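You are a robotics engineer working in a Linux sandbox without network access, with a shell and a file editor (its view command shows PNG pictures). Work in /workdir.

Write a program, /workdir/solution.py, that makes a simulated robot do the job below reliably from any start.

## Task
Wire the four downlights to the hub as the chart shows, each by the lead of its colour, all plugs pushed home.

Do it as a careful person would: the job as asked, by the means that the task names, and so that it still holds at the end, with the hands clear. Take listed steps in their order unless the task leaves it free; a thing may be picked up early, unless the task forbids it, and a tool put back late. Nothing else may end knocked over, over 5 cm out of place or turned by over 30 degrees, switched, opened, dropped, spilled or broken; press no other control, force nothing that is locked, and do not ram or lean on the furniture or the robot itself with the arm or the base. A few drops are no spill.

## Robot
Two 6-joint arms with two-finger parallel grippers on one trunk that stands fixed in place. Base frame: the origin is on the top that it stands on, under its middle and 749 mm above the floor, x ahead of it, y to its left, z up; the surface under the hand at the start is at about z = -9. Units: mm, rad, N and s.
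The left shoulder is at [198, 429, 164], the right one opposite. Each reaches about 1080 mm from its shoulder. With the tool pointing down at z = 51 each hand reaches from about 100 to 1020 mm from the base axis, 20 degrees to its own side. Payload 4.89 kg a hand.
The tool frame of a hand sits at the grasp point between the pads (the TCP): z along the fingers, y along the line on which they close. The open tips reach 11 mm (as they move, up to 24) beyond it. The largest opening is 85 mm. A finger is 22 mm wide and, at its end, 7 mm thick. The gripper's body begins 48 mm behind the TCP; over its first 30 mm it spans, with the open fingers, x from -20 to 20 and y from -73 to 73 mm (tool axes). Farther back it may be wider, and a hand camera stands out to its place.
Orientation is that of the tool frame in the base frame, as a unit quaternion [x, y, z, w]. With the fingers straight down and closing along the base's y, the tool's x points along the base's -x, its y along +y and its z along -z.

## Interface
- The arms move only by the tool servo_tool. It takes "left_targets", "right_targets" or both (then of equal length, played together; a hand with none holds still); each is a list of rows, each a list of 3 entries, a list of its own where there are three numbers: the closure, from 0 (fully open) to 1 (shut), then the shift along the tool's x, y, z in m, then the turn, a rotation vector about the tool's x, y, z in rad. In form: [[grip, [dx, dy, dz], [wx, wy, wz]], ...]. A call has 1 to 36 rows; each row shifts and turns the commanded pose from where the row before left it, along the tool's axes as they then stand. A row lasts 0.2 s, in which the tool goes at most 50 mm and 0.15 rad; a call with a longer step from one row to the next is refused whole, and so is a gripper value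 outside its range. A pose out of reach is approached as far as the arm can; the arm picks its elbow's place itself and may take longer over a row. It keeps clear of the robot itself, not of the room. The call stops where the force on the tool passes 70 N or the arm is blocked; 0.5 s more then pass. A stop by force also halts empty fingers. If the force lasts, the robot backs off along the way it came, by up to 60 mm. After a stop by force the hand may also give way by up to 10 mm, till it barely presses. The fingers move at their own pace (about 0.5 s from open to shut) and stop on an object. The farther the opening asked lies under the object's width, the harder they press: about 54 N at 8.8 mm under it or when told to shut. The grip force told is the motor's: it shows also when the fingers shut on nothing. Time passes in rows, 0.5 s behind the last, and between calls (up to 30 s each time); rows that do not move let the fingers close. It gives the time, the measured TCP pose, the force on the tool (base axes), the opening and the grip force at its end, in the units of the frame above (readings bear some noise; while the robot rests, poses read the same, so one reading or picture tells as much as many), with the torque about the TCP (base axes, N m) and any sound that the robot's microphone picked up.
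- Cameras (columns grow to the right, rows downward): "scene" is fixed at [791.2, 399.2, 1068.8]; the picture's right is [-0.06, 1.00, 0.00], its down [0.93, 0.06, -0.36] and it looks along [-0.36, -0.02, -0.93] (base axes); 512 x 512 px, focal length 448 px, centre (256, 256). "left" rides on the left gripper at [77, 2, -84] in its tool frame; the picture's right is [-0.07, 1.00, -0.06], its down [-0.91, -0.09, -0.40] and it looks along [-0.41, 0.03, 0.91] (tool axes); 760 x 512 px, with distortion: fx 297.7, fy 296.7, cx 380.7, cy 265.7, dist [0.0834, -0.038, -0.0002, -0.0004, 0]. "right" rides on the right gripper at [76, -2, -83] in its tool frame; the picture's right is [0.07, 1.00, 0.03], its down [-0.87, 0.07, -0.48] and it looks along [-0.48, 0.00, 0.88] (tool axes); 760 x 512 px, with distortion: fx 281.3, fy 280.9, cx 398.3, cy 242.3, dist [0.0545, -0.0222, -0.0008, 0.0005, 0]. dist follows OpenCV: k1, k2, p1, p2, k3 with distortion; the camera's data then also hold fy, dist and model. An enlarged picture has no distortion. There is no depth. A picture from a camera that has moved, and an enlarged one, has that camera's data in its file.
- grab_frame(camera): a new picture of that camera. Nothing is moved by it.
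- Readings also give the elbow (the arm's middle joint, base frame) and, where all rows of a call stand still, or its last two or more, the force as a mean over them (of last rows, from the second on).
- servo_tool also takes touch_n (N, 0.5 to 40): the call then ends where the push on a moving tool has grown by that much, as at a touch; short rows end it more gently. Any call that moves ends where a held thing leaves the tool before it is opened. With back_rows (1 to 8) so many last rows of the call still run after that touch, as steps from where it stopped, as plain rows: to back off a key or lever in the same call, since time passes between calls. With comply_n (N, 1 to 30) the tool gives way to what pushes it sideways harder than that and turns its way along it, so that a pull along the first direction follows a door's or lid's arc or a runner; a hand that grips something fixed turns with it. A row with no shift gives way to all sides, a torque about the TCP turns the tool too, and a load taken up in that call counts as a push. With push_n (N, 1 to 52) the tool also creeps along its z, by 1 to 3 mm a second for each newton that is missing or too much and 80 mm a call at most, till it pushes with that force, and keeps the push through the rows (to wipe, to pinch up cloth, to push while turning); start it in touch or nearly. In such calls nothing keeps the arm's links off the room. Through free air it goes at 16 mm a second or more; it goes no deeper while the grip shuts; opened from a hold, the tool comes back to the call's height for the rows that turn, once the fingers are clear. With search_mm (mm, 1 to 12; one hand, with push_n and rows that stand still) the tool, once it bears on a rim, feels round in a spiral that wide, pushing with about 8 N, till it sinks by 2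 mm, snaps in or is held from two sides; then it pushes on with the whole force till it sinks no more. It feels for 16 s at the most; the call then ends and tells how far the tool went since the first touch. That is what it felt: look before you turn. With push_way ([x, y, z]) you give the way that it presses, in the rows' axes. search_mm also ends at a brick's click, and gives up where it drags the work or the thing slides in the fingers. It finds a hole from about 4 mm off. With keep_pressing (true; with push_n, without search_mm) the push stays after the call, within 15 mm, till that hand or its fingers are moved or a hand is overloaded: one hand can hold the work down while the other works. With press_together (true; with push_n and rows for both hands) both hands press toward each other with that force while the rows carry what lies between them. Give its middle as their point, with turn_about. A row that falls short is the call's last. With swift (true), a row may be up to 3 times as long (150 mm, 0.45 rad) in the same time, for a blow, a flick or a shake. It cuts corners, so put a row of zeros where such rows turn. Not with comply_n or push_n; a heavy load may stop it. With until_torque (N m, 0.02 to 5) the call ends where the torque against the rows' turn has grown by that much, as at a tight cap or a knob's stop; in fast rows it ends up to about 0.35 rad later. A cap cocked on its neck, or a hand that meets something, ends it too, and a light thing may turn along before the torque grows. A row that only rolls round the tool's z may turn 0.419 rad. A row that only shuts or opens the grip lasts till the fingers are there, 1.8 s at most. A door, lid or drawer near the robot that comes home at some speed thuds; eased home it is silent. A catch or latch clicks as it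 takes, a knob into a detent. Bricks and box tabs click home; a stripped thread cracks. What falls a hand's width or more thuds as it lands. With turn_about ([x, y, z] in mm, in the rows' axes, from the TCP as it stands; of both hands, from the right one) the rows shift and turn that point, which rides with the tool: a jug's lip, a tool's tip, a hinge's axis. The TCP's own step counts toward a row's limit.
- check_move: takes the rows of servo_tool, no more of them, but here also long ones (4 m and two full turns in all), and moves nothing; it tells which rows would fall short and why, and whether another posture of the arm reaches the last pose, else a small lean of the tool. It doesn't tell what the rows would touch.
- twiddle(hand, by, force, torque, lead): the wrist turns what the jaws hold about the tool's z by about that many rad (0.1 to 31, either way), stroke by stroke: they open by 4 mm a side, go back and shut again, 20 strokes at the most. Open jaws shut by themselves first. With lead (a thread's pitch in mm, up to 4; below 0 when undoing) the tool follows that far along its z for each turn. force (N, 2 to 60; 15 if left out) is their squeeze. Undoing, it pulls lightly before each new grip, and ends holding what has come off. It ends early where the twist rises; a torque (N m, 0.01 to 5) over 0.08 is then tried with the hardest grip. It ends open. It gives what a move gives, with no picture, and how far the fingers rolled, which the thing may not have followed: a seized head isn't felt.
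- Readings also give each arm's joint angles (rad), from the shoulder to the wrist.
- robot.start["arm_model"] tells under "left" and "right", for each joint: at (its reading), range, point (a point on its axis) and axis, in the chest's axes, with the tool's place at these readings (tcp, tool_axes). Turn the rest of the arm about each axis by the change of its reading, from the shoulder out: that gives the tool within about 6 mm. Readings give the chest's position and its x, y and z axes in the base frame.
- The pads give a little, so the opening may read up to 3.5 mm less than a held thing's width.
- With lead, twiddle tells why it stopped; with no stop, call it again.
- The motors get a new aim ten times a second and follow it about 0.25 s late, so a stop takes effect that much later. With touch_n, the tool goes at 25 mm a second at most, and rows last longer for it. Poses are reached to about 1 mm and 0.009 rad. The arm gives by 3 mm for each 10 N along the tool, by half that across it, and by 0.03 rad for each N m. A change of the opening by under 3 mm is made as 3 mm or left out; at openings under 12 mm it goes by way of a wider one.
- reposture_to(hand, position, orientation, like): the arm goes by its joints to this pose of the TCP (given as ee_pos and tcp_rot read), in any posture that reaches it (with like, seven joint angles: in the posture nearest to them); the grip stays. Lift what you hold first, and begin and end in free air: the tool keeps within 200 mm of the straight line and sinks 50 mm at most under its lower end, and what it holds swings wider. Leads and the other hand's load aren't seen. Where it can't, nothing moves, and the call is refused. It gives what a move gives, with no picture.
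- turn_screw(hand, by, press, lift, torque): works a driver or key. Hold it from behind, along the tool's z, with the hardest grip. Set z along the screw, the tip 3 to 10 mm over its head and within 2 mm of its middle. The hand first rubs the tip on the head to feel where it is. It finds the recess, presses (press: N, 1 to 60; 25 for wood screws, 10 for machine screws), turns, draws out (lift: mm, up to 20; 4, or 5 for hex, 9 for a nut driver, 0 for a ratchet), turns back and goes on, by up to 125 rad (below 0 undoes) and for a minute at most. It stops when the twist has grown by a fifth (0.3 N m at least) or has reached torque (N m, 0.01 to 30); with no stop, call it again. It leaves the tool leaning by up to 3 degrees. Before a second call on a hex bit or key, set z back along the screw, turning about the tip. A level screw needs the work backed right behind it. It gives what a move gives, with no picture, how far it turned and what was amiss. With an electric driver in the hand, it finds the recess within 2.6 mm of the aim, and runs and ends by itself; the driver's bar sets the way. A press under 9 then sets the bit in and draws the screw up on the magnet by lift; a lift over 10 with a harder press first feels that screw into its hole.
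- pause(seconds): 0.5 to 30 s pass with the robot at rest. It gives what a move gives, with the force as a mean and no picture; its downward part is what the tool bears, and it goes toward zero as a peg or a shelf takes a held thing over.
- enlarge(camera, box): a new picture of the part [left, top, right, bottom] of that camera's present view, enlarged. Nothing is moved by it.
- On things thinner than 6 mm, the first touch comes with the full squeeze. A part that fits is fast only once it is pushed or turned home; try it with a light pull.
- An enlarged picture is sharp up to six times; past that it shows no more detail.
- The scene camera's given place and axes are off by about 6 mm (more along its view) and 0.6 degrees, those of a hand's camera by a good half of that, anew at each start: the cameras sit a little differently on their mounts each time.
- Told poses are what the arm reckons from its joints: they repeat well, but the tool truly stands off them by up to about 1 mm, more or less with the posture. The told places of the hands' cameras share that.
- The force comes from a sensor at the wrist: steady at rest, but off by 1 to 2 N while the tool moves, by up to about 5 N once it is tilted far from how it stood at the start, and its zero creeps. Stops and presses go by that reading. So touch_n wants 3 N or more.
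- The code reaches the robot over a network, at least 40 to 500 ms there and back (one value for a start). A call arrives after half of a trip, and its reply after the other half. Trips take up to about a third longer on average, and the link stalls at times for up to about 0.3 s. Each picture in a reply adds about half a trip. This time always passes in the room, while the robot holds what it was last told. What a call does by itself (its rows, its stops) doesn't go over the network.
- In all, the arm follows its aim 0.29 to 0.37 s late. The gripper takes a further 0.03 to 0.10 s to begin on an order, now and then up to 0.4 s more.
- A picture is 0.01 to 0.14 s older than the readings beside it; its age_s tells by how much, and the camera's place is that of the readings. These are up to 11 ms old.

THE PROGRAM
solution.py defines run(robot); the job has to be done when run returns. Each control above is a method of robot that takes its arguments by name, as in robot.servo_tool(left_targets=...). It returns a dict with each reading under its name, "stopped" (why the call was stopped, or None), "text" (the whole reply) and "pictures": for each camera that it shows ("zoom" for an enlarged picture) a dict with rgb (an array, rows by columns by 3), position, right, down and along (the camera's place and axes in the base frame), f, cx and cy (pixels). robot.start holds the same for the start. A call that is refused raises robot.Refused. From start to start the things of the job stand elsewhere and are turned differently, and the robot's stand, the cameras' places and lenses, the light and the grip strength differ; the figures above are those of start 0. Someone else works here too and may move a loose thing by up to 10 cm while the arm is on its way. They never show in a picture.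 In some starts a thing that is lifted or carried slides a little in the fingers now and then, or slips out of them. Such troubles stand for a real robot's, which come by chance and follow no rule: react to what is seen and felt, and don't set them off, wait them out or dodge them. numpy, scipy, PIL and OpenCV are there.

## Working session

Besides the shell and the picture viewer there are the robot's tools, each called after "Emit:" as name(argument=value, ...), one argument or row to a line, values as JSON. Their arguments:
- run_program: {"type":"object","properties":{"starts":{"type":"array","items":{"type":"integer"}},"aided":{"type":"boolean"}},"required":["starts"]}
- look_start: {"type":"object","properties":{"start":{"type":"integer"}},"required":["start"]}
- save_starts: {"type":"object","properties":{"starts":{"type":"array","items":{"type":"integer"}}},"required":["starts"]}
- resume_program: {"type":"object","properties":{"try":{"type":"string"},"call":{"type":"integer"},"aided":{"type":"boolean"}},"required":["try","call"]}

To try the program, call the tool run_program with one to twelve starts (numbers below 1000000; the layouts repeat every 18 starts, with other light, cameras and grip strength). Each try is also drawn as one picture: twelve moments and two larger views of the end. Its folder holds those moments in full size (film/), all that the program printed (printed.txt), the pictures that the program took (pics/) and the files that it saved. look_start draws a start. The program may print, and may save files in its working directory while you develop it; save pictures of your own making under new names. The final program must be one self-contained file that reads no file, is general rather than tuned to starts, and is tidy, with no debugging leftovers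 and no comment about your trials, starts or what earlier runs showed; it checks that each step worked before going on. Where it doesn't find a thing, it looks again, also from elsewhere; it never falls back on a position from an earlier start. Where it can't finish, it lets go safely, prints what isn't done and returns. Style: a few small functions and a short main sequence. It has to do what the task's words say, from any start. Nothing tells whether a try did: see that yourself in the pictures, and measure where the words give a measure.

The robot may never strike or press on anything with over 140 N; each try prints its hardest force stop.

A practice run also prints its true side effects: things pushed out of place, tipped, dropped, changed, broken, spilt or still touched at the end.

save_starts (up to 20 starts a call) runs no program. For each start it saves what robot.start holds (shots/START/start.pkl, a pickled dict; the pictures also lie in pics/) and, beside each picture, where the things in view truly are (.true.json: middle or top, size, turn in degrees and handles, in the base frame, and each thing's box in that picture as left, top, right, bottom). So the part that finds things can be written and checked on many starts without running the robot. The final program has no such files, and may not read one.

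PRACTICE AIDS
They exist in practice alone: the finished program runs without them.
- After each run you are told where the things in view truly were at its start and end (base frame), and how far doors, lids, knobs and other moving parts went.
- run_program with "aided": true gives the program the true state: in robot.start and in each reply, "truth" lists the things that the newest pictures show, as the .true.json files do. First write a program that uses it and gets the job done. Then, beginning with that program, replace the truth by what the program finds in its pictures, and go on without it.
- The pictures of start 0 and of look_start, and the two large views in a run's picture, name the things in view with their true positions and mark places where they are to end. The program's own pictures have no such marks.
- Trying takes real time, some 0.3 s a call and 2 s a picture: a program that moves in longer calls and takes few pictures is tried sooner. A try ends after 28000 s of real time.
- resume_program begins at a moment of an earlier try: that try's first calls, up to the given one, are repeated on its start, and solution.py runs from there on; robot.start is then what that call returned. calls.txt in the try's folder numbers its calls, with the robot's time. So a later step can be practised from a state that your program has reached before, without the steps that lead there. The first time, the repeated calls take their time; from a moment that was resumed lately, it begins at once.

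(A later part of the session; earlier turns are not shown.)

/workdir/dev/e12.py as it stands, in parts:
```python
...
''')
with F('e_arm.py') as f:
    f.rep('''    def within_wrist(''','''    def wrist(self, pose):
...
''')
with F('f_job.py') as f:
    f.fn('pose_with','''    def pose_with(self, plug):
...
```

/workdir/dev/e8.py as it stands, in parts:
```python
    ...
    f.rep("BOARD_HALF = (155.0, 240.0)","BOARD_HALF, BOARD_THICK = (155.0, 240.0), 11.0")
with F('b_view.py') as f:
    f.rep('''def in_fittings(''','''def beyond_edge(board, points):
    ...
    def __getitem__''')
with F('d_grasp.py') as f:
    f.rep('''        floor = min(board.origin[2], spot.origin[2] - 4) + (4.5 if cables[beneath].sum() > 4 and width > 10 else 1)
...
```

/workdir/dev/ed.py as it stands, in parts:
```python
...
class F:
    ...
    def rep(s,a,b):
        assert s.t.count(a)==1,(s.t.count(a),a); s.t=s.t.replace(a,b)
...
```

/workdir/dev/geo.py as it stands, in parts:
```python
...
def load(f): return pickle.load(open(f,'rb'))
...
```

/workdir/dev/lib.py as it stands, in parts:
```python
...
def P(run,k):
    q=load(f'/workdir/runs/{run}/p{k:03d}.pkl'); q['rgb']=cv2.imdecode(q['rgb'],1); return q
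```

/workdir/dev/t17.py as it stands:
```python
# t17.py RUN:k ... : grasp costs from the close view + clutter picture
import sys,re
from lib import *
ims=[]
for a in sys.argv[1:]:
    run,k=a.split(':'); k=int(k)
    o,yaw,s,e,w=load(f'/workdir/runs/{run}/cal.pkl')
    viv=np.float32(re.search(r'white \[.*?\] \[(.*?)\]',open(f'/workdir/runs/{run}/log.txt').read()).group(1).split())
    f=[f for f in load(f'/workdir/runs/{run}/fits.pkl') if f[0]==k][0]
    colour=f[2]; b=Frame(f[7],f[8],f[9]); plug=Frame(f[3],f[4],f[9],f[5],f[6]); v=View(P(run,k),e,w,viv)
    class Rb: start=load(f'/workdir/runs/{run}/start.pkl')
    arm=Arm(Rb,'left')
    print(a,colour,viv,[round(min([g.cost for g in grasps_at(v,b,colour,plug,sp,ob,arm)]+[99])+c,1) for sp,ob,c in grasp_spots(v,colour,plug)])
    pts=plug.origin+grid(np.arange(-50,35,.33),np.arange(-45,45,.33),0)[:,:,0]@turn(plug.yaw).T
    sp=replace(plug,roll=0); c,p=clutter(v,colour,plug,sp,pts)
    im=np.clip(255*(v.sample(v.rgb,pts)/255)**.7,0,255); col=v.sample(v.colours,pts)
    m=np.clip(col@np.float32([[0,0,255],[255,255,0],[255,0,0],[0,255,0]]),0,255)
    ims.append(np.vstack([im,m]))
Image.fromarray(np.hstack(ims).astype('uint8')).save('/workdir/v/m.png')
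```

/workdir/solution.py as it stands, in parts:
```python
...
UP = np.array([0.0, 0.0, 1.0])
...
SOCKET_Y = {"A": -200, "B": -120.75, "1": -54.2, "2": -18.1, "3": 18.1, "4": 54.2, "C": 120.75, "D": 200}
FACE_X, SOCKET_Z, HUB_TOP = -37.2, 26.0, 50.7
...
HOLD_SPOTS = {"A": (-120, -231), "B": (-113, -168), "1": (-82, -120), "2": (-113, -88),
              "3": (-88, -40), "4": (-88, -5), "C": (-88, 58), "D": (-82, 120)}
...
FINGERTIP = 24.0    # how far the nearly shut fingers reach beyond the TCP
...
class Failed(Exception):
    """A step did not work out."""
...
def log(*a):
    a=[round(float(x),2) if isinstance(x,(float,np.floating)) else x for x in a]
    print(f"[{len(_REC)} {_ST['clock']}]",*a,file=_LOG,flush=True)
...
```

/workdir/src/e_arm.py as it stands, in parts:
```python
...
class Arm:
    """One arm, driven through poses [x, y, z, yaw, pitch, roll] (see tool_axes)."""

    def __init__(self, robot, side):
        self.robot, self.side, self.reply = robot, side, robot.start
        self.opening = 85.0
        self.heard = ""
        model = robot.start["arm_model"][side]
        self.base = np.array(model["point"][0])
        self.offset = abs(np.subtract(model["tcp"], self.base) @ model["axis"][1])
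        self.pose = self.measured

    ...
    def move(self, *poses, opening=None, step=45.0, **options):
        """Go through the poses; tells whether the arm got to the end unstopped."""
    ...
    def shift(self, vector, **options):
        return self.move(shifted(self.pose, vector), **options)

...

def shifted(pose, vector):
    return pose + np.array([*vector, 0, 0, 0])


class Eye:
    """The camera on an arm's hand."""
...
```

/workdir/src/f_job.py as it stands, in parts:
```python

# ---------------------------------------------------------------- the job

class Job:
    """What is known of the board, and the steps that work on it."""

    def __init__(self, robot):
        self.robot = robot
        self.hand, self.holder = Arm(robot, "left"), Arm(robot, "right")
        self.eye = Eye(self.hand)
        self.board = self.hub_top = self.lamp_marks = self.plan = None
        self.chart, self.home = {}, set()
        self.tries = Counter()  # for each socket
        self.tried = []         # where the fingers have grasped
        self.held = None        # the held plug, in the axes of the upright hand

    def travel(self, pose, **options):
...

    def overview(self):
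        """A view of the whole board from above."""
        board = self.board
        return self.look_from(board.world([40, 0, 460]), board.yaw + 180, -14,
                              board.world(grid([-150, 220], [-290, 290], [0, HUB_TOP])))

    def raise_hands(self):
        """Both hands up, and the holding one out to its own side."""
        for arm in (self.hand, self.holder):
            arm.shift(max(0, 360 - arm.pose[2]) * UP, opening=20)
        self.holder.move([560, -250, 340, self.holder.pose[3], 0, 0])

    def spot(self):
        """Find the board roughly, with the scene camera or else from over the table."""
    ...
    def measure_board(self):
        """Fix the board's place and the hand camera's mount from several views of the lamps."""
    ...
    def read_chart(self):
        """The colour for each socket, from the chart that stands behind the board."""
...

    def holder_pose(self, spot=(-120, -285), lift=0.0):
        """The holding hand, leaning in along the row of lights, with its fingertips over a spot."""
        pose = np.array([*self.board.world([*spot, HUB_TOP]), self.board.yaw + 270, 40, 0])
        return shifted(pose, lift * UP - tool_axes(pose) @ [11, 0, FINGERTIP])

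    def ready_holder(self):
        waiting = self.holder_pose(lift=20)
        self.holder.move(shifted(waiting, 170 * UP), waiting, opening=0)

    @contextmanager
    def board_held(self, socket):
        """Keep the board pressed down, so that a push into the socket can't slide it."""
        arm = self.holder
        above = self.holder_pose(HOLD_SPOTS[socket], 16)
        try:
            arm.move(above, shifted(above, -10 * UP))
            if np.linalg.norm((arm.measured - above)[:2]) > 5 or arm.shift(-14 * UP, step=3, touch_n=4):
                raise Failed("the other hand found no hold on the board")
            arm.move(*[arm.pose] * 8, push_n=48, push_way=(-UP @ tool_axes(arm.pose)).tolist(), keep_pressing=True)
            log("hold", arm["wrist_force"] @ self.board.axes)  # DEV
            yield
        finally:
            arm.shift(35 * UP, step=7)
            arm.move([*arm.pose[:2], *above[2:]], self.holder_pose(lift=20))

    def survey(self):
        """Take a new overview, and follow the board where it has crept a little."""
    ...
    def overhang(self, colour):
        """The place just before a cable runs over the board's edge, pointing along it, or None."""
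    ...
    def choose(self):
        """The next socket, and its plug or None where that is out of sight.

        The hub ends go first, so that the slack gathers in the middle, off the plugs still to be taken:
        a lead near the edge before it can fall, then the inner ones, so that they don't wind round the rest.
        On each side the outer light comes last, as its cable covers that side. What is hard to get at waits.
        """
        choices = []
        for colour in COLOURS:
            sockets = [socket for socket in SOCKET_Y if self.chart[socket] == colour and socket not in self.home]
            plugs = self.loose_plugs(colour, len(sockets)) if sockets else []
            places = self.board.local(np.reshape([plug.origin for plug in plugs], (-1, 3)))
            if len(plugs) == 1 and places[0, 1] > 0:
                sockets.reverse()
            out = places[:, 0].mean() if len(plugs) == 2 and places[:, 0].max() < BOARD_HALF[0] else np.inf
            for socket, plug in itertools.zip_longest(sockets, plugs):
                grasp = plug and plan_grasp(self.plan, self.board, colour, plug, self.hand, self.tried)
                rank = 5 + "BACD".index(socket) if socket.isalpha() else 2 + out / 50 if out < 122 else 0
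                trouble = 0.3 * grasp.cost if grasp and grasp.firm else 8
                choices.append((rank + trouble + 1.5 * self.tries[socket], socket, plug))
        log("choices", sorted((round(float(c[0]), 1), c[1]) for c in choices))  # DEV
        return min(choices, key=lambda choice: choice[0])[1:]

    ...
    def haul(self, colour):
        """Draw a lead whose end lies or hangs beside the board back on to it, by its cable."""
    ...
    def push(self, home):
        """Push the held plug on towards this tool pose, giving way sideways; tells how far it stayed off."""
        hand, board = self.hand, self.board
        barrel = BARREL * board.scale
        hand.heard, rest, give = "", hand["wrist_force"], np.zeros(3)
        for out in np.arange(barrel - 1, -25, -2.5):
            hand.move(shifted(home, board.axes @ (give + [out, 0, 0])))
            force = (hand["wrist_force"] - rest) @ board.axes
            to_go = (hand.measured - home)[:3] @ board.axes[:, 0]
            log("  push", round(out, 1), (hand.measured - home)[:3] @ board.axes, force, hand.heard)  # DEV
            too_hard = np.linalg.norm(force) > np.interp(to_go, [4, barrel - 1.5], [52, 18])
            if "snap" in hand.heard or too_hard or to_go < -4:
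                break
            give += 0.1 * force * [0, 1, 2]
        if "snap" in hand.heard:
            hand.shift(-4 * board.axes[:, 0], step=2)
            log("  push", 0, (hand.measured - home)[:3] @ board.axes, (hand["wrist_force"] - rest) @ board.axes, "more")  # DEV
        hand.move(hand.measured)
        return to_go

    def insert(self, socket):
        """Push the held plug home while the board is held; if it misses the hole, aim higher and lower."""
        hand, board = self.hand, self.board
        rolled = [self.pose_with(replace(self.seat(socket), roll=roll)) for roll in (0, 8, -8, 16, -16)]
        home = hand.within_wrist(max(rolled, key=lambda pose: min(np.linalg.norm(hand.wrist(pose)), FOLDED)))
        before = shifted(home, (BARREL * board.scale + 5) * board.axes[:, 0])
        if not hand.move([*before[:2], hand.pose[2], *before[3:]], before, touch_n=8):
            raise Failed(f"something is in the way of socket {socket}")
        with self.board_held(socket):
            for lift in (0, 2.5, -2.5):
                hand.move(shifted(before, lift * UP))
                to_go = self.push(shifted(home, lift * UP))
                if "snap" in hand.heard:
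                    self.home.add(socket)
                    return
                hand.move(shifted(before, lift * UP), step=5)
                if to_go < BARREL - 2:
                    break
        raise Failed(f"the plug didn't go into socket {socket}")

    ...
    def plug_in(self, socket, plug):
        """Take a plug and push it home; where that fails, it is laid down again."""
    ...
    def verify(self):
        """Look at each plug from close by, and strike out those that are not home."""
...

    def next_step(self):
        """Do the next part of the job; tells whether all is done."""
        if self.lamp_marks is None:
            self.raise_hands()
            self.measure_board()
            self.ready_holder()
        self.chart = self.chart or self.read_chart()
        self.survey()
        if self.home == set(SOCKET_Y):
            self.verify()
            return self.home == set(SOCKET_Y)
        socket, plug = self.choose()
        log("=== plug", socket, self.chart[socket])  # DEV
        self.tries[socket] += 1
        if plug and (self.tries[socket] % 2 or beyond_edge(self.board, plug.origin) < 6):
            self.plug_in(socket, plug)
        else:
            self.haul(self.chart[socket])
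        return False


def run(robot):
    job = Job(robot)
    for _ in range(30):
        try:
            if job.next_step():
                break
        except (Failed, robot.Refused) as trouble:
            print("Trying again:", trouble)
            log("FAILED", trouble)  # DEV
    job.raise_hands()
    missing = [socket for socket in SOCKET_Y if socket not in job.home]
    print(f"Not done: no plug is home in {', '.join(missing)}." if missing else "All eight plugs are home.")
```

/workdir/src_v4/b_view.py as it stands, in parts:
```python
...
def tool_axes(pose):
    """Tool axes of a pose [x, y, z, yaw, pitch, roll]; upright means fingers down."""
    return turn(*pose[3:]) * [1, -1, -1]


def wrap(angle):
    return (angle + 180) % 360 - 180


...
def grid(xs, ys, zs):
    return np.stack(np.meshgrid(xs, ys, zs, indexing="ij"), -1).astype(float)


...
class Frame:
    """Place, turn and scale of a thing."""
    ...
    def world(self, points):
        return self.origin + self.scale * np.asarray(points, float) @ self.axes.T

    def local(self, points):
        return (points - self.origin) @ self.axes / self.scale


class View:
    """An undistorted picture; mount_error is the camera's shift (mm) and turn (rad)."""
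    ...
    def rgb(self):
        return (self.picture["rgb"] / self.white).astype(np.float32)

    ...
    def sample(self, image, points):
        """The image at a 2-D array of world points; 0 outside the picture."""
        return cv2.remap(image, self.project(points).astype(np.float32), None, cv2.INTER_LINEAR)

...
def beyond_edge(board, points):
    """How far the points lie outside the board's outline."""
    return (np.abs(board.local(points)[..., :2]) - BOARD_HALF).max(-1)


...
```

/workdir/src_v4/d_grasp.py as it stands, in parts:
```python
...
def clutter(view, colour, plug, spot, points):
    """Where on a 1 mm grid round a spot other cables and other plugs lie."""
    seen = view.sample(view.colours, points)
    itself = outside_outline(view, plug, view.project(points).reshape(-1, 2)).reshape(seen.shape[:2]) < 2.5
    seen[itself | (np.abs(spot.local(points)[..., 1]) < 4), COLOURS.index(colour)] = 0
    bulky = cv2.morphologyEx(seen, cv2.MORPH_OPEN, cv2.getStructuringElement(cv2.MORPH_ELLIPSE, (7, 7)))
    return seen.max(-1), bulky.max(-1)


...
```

View /workdir/v/m.png

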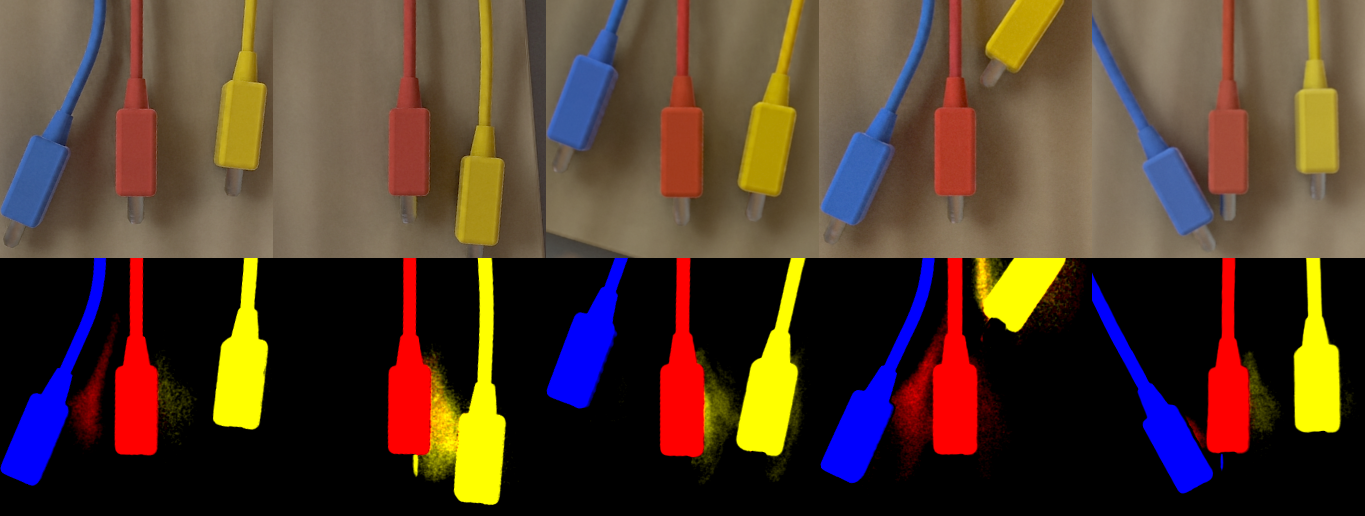

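```bash
cd /workdir && export PYTHONPATH=dev:$PYTHONPATH; cat > dev/e13.py <<'E'
from ed import F
with F('d_grasp.py') as f:
    f.rep('''    seen = view.sample(view.colours, points)
''','''    seen, rgb = view.sample(view.colours, points), view.sample(view.rgb, points)
    seen[(rgb.argmax(-1) == 0) & (rgb[..., 0] < 0.85 * np.median(rgb[..., 0]))] = 0    # shadows on the wood
''')
with F('f_job.py') as f:
    f.rep('''                trouble = 0.3 * grasp.cost if grasp and grasp.firm else 8
''','''                trouble = 0.3 * grasp.cost if grasp and grasp.firm else 8
                if plug and self.board.local(plug.origin)[0] < 0:
                    trouble = 0
''')
    f.rep('''covers that side. What is hard to get at waits.''','''covers that side.
        A plug that is hard to get at waits, unless it lies under the sockets, where others would cover it.''')
E
python dev/e13.py; python dev/t17.py 019_start142:111 019_start142:152 019_start136:93 018_start16:120 018_start7:111 | sed 's/np.float[0-9]*//g'; python - <<'E'
# how bright are red things against the board in the close views?
from lib import *
import re
out=[]
for run in sorted(glob.glob('runs/01[89]_*')):
    o,yaw,s,e,w=load(f'{run}/cal.pkl')
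    for f in load(f'{run}/fits.pkl'):
        if f[1]=='inspect' and f[2]=='red':
            plug=Frame(f[3],f[4],f[9],f[5],0); v=View(P(run[5:],f[0]),e,w)
            r=lambda xs,ys: np.median(v.sample(v.rgb,plug.world(grid(xs,ys,0)[:,:,0]))[...,0])
            m=r(np.arange(-20,21),np.arange(-32,33)); out.append((r(np.arange(-8,8),np.arange(-3,3))/m,r(np.arange(-28,-24),[-.5,0,.5])/m))
print(np.percentile(out,[0,5,50],axis=0))
E
grep " push " runs/019_start136/log.txt | sed -E 's/ +/ /g; s/^\[([0-9]+) [0-9.]+\]/\1/' | awk '$1>141 && $1<160'; grep -E "survey|hold " runs/019_start136/log.txt | cut -c1-110 | head -12
```

```text
019_start142:111 red [0.28 0.37 0.38 0.21] [(0.3), (0.8), (0.6), (2.5), (7.3), (8.2), (9.1), (9.7), (9.9), (9.5), (8.9)]
019_start142:152 red [0.28 0.37 0.38 0.21] [(0.7), (1.2), (1.2), (2.0), (6.0), (6.2), (6.4), (6.6), (6.8), (7.0), (7.2)]
019_start136:93 red [0.28 0.43 0.38 0.21] [(0.6), (1.1), (1.3), (2.9), (6.0), (6.2), (6.4), (6.9), (7.6), (8.0), (8.2)]
018_start16:120 red [0.28 0.41 0.38 0.21] [(0.4), (0.9), (0.9), (2.9), (19.5), (24.6), (23.8), (14.1), (11.9), (12.8)]
018_start7:111 red [0.28 0.36 0.38 0.21] [(18.6), (31.8), (5.6), (2.5), (6.0), (6.2), (6.4), (6.6), (6.8), (7.0), (7.2)]
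[[1.11  0.943]
 [1.254 1.14 ]
 [1.432 1.387]]
147 push 9.0 [8.68 0.27 0.7 ] [-0.29 0.13 -0.6 ] 
148 push 6.5 [ 7.49 -0.01 0.5 ] [ 3.42 -0.37 -0.6 ] 
149 push 4.0 [7.28 0.05 0.7 ] [12.81 0.08 -1.9 ] 
150 push 1.5 [7.13 0.19 0.9 ] [18.97 0.22 -0.3 ] 
151 push -1.0 [7.18 0.4 0.9 ] [24.77 0.4 -1.9 ] 
152 push -3.5 [6.98 0.32 1.2 ] [30.45 1.36 -0.8 ] 
[25 43.3] survey [ True  True  True  True] [ 0.25 -0.11  0.2  -0.12  0.15 -0.14  0.14 -0.12]
[38 81.8] hold [-14.31   1.98  48.3 ]
[57 104.7] survey [ True  True  True  True] [-0.93 -0.03 -1.49 -0.03 -3.13 -0.01 -3.71  0.02]
[70 141.4] hold [-15.     0.83  49.8 ]
[89 164.1] survey [ True  True  True  True] [-0.37 -0.25 -0.89 -0.27 -2.49 -0.27 -3.04 -0.2 ]
[102 189.1] survey [ True  True  True  True] [-0.1   0.37 -0.13  0.31 -0.18  0.17 -0.2   0.21]
[115 219.7] hold [-13.4    4.06  48.4 ]
[132 239.5] survey [ True  True  True  True] [-0.24 -0.12 -0.25 -0.09 -0.23 -0.07 -0.27  0.04]
[145 275.8] hold [-12.94   2.18  47.6 ]
[162 297.9] survey [ True  True  True  True] [-0.14 -0.26 -0.16 -0.25 -0.14 -0.26 -0.16 -0.27]
[175 323.6] hold [-13.52   1.22  48.1 ]
[191 344.2] survey [ True  True  True  True] [-0.14 -0.13 -0.19 -0.15 -0.29 -0.22 -0.36 -0.16]
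```

```bash
cd /workdir && for r in 019_start136 019_start134 019_start117 018_start16; do echo $r; grep -E " push |=== plug" runs/$r/log.txt | sed -E 's/.*=== plug (.).*/\1:/; s/.*push +([-0-9.]+) \[ *([-0-9.]+) [^]]*\] \[ *([-0-9]+)[^]]*\] ?(.*)/\2(\3)\4/; s/(\.[0-9])[0-9]/\1/' | tr '\n' ' ' | sed 's/more /\n/g' | sed -E 's/^(.:) ([^ ]+ ){3}/\1 /'; done
```

```text
019_start136
2: 4.7(13) 4.4(19) 2.8(22) 2.4(27) 2.1(36) -1.(32) -3.6(34)snap -4.4(43)
4: 5.0(12) 4.7(20) 3.3(23) 2.7(28) 2.5(34) -0.8(31) -3.2(31)snap -4.1(42)
3: 6.4(8) 4.9(11) 3.9(17) 3.6(23) 2.2(26) -0.9(25)snap -1.8(35)
1: 7.1(18) 7.1(24) 6.9(30) 1: 8.8(0) 7.4(3) 6.5(7) 3.9(16) 3.8(22) 2.4(24) -0.5(23)snap -1.8(34)
3: 5.0(11) 4.8(16) 3.2(21) 2.8(29) 2.6(37) 0.0(34) -2.7(35)snap -5.4(39)
A: 5.5(12) 5.1(16) 3.7(20) 3.5(27) 2.0(30) -1.4(29)snap -2.1(38)
C: 5.7(13) 4.3(16) 4.0(24) 2.1(27) -0.8(24)snap -2.4(35)
D: 4.8(12) 3.7(19) 3.6(25) 2.1(26) -1.0(26)snap -3.2(32)
019_start134
4: 5.1(13) 3.9(19) 3.2(24) 2.4(29) 1.8(35) -2.2(31)snap -2.8(42)
1: 6.0(15) 4.2(18) 3.5(23) 2.9(29) -1.3(24)snap -1.5(37)
B: 5.8(15) 4.5(17) 3.8(24) 3.2(29) 2.1(34) 1.9(41) -1.9(37)snap -3.6(44)
3: 4.8(13) 3.7(18) 3.0(24) -1.0(18)snap -1.2(32)
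A: 5.9(16) 3.8(17) 3.3(24) 3.0(29) 1.7(32) 1.4(38) -2.5(35)snap -3.6(43)
2: 6.7(19) 4.0(21) 3.3(26) 2.7(32) 2.1(35) -1.6(34)snap -1.9(42)
C: 4.5(13) 3.8(19) 2.9(23) -0.8(19)snap -1.5(28)
D: 4.5(14) 3.9(19) 3.1(24) 2.5(29) -0.5(26)snap -2.4(34)
019_start117
4: 6.2(7) 4.3(12) 3.3(18) 2.1(20) -0.2(21) -1.7(26)snap -1.8(39)
4: 3.5(16) 2.5(19) 1.6(22) -1.1(21)snap -2.0(34)
2: 4.2(10) 3.4(16) 1.7(19) -0.4(20) -2.0(23)snap -2.1(35)
3: 3.7(8) 2.4(12) 0.4(13) -1.6(14)snap -2.0(25)
B: 5.3(13) 4.9(20) 3.1(22) 2.0(27) 1.8(31) 1.5(40) 1.1(46) -1.0(45)snap -1.9(53)
A: 4.8(11) 3.6(17) 2.4(18) 2.2(24) -0.9(23)snap -1.7(33)
C: 5.3(11) 3.9(17) 3.5(23) 1.8(26) -0.5(24)snap -1.5(36)
D: 4.8(12) 3.7(19) 3.5(25) 1.9(26) -1.1(25)snap -1.6(27)
018_start16
2: 6.3(19) 5.1(22) 4.8(31) 4.6(36) 2.1(35) -0.2(37)snap -0.3(52)
4: 4.8(11) 4.6(20) 2.7(21) 2.0(30) 2.1(36) -0.5(35)snap -1.6(44)
1: 5.3(15) 5.2(21) 3.5(21) 0.6(21)snap -0.4(32)
3: 5.9(10) 5.7(15) 4.4(19) 4.2(26) 2.5(27) -1.0(24)snap -1.1(37)
3: 5.3(16) 5.0(22) 2.8(23) -0.3(22)snap -0.9(33)
A: 5.2(15) 4.9(21) 3.2(23) 0.3(22)snap -0.5(32)
C: 5.8(15) 5.6(21) 3.5(24) 3.1(34) 2.7(40) 2.6(46) -1.1(44)snap -3.9(48)
D: 6.6(21) 4.7(21) 1.6(21)snap 0.4(30)
```

```bash
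cd /workdir && export PYTHONPATH=dev:$PYTHONPATH; cp -r src src_v5; cat > dev/e14.py <<'E'
import re
from ed import F
t=open('/workdir/src/f_job.py').read()
body=t[t.index('    def __init__'):t.index('\n\ndef run(')]
M={re.search(r'def (\w+)',m).group(1):m.rstrip('\n')+'\n' for m in re.split(r'\n\n(?=    (?:@contextmanager\n    )?def )',body)}
print(list(M))
look='travel look_from overview spot feel_hub measure_board lamp_places read_chart survey seat overhang is_loose loose_plugs inspect verify'.split()
job='raise_hands choose close_on pick holds_body pose_with held_plug check_held carry push insert let_go lay_down haul plug_in'.split()
assert set(M)-set(look)-set(job)=={'__init__','holder_pose','ready_holder','board_held','next_step'}
out='''

# ---------------------------------------------------------------- looking

class Lookout:
    """What is known of the board and its leads, and the looks that find it out."""

    def __init__(self, robot):
        self.robot = robot
        self.hand = Arm(robot, "left")
        self.eye = Eye(self.hand)
        self.board = self.hub_top = None
        self.lamp_marks = None  # where the overview showed the lamps when the board was measured
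        self.plan = None        # the newest overview
        self.chart = {}         # the colour for each socket
        self.home = set()       # the sockets whose plug is home

'''+'\n'.join(M[n] for n in look)+'''

# ---------------------------------------------------------------- the job

class Job(Lookout):
    """The steps that bring the plugs into their sockets."""

    def __init__(self, robot):
        super().__init__(robot)
        self.holder = Holder(robot, "right")
        self.tries = Counter()  # for each socket
        self.tried = []         # where the fingers have grasped
        self.held = None        # the held plug, in the axes of the upright hand

'''+'\n'.join(M[n] for n in job)+'''
    def fill_a_socket(self):
        """Bring one more plug home, or at least within reach."""
        for aside in (0, 130, -130):
            if aside:
                self.plan = self.overview(aside)
            socket, plug = self.choose()
            if plug or self.overhang(self.chart[socket]):
                break
        log("=== plug", socket, self.chart[socket])  # DEV
        self.tries[socket] += 1
        if plug and (self.tries[socket] % 2 or beyond_edge(self.board, plug.origin) < 6):
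            self.plug_in(socket, plug)
        else:
            self.haul(self.chart[socket])

    def next_step(self):
        """Do the next part of the job; tells whether all is done."""
        if self.lamp_marks is None:
            self.raise_hands()
            self.measure_board()
            self.holder.wait_beside(self.board)
        self.chart = self.chart or self.read_chart()
        self.survey()
        if self.home != set(SOCKET_Y):
            self.fill_a_socket()
            return False
        self.verify()
        return self.home == set(SOCKET_Y)
'''+t[t.index('\n\ndef run('):]
open('/workdir/src/f_job.py','w').write(out)
with F('f_job.py') as f:
    f.rep("with self.board_held(socket):","with self.holder.pressing(board, HOLD_SPOTS[socket]):")
    f.rep("def overview(self):","def overview(self, aside=0):")
    f.rep("board.world([40, 0, 460])","board.world([40, aside, 460])")
    f.rep("to_go < -4:","to_go < -6:")
with F('e_arm.py') as f:
    f.rep('''def shifted(pose, vector):
    return pose + np.array([*vector, 0, 0, 0])
''','''class Holder(Arm):
    """The arm that keeps the board from sliding."""

    @staticmethod
    def over(board, spot=(-120, -285), lift=20):
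        """The hand, leaning in along the row of lights, with its fingertips over a spot."""
        pose = np.array([*board.world([*spot, HUB_TOP]), board.yaw + 270, 40, 0])
        return shifted(pose, lift * UP - tool_axes(pose) @ [11, 0, FINGERTIP])

    def wait_beside(self, board):
        self.move(self.over(board, lift=190), self.over(board), opening=0)

    @contextmanager
    def pressing(self, board, spot):
        """Keep the board pressed down at a spot on its fittings."""
        above = self.over(board, spot, 16)
        try:
            self.move(above, shifted(above, -10 * UP))
            if np.linalg.norm((self.measured - above)[:2]) > 5 or self.shift(-14 * UP, step=3, touch_n=4):
                raise Failed("the other hand found no hold on the board")
            self.move(*[self.pose] * 8, push_n=50, push_way=(-UP @ tool_axes(self.pose)).tolist(), keep_pressing=True)
            log("hold", self["wrist_force"] @ board.axes)  # DEV
            yield
        finally:
            self.shift(35 * UP, step=7)
            self.move([*self.pose[:2], *above[2:]], self.over(board))
''')
with F('b_view.py') as f:
    f.rep('''def wrap(angle):''','''def shifted(pose, vector):
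    return pose + np.array([*vector, 0, 0, 0])


def wrap(angle):''')
E
python dev/e14.py; cat > dev/final.sh <<'E'
cd /workdir; cat src/*.py | grep -v '# DEV' > solution.py; python -m py_compile solution.py && wc -l solution.py; grep -n "log" solution.py; awk 'length>120' solution.py
E
sh dev/final.sh; python -m pyflakes solution.py 2>&1 | head -3; sh dev/build.sh; python dev/rc.py 020_start127 28 31 | cut -c1-100; python -c "print([(s,s%18) for s in [181,189,195,196,187,193,194,190,184,186,197,192]])"
```

```text
['__init__', 'travel', 'look_from', 'overview', 'raise_hands', 'spot', 'feel_hub', 'measure_board', 'lamp_places', 'read_chart', 'holder_pose', 'ready_holder', 'board_held', 'survey', 'seat', 'overhang', 'is_loose', 'loose_plugs', 'choose', 'inspect', 'close_on', 'pick', 'haul', 'holds_body', 'pose_with', 'held_plug', 'check_held', 'carry', 'push', 'insert', 'let_go', 'lay_down', 'plug_in', 'verify', 'next_step']
1018 solution.py
441:    bulky = cv2.morphologyEx(seen, cv2.MORPH_OPEN, cv2.getStructuringElement(cv2.MORPH_ELLIPSE, (7, 7)))
python3.13: No module named pyflakes
1083 solution.py
28 l 1 {} [-30.3 221.3  47.7] F [ 4.1 -2.5 -1.7]  
29 r 5 {} [-96.2 129.2  97. ] F [-0.9  1.5  2.9]  
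30 r 12 {} [-136.7 -330.1  103.7] F [-0.4  1.5  2.9]  
31 l 1 {} [-30.6 221.5  47.5] F [ 0.2 -0.8 -0.2]  
[(181, 1), (189, 9), (195, 15), (196, 16), (187, 7), (193, 13), (194, 14), (190, 10), (184, 4), (186, 6), (197, 17), (192, 12)]
```

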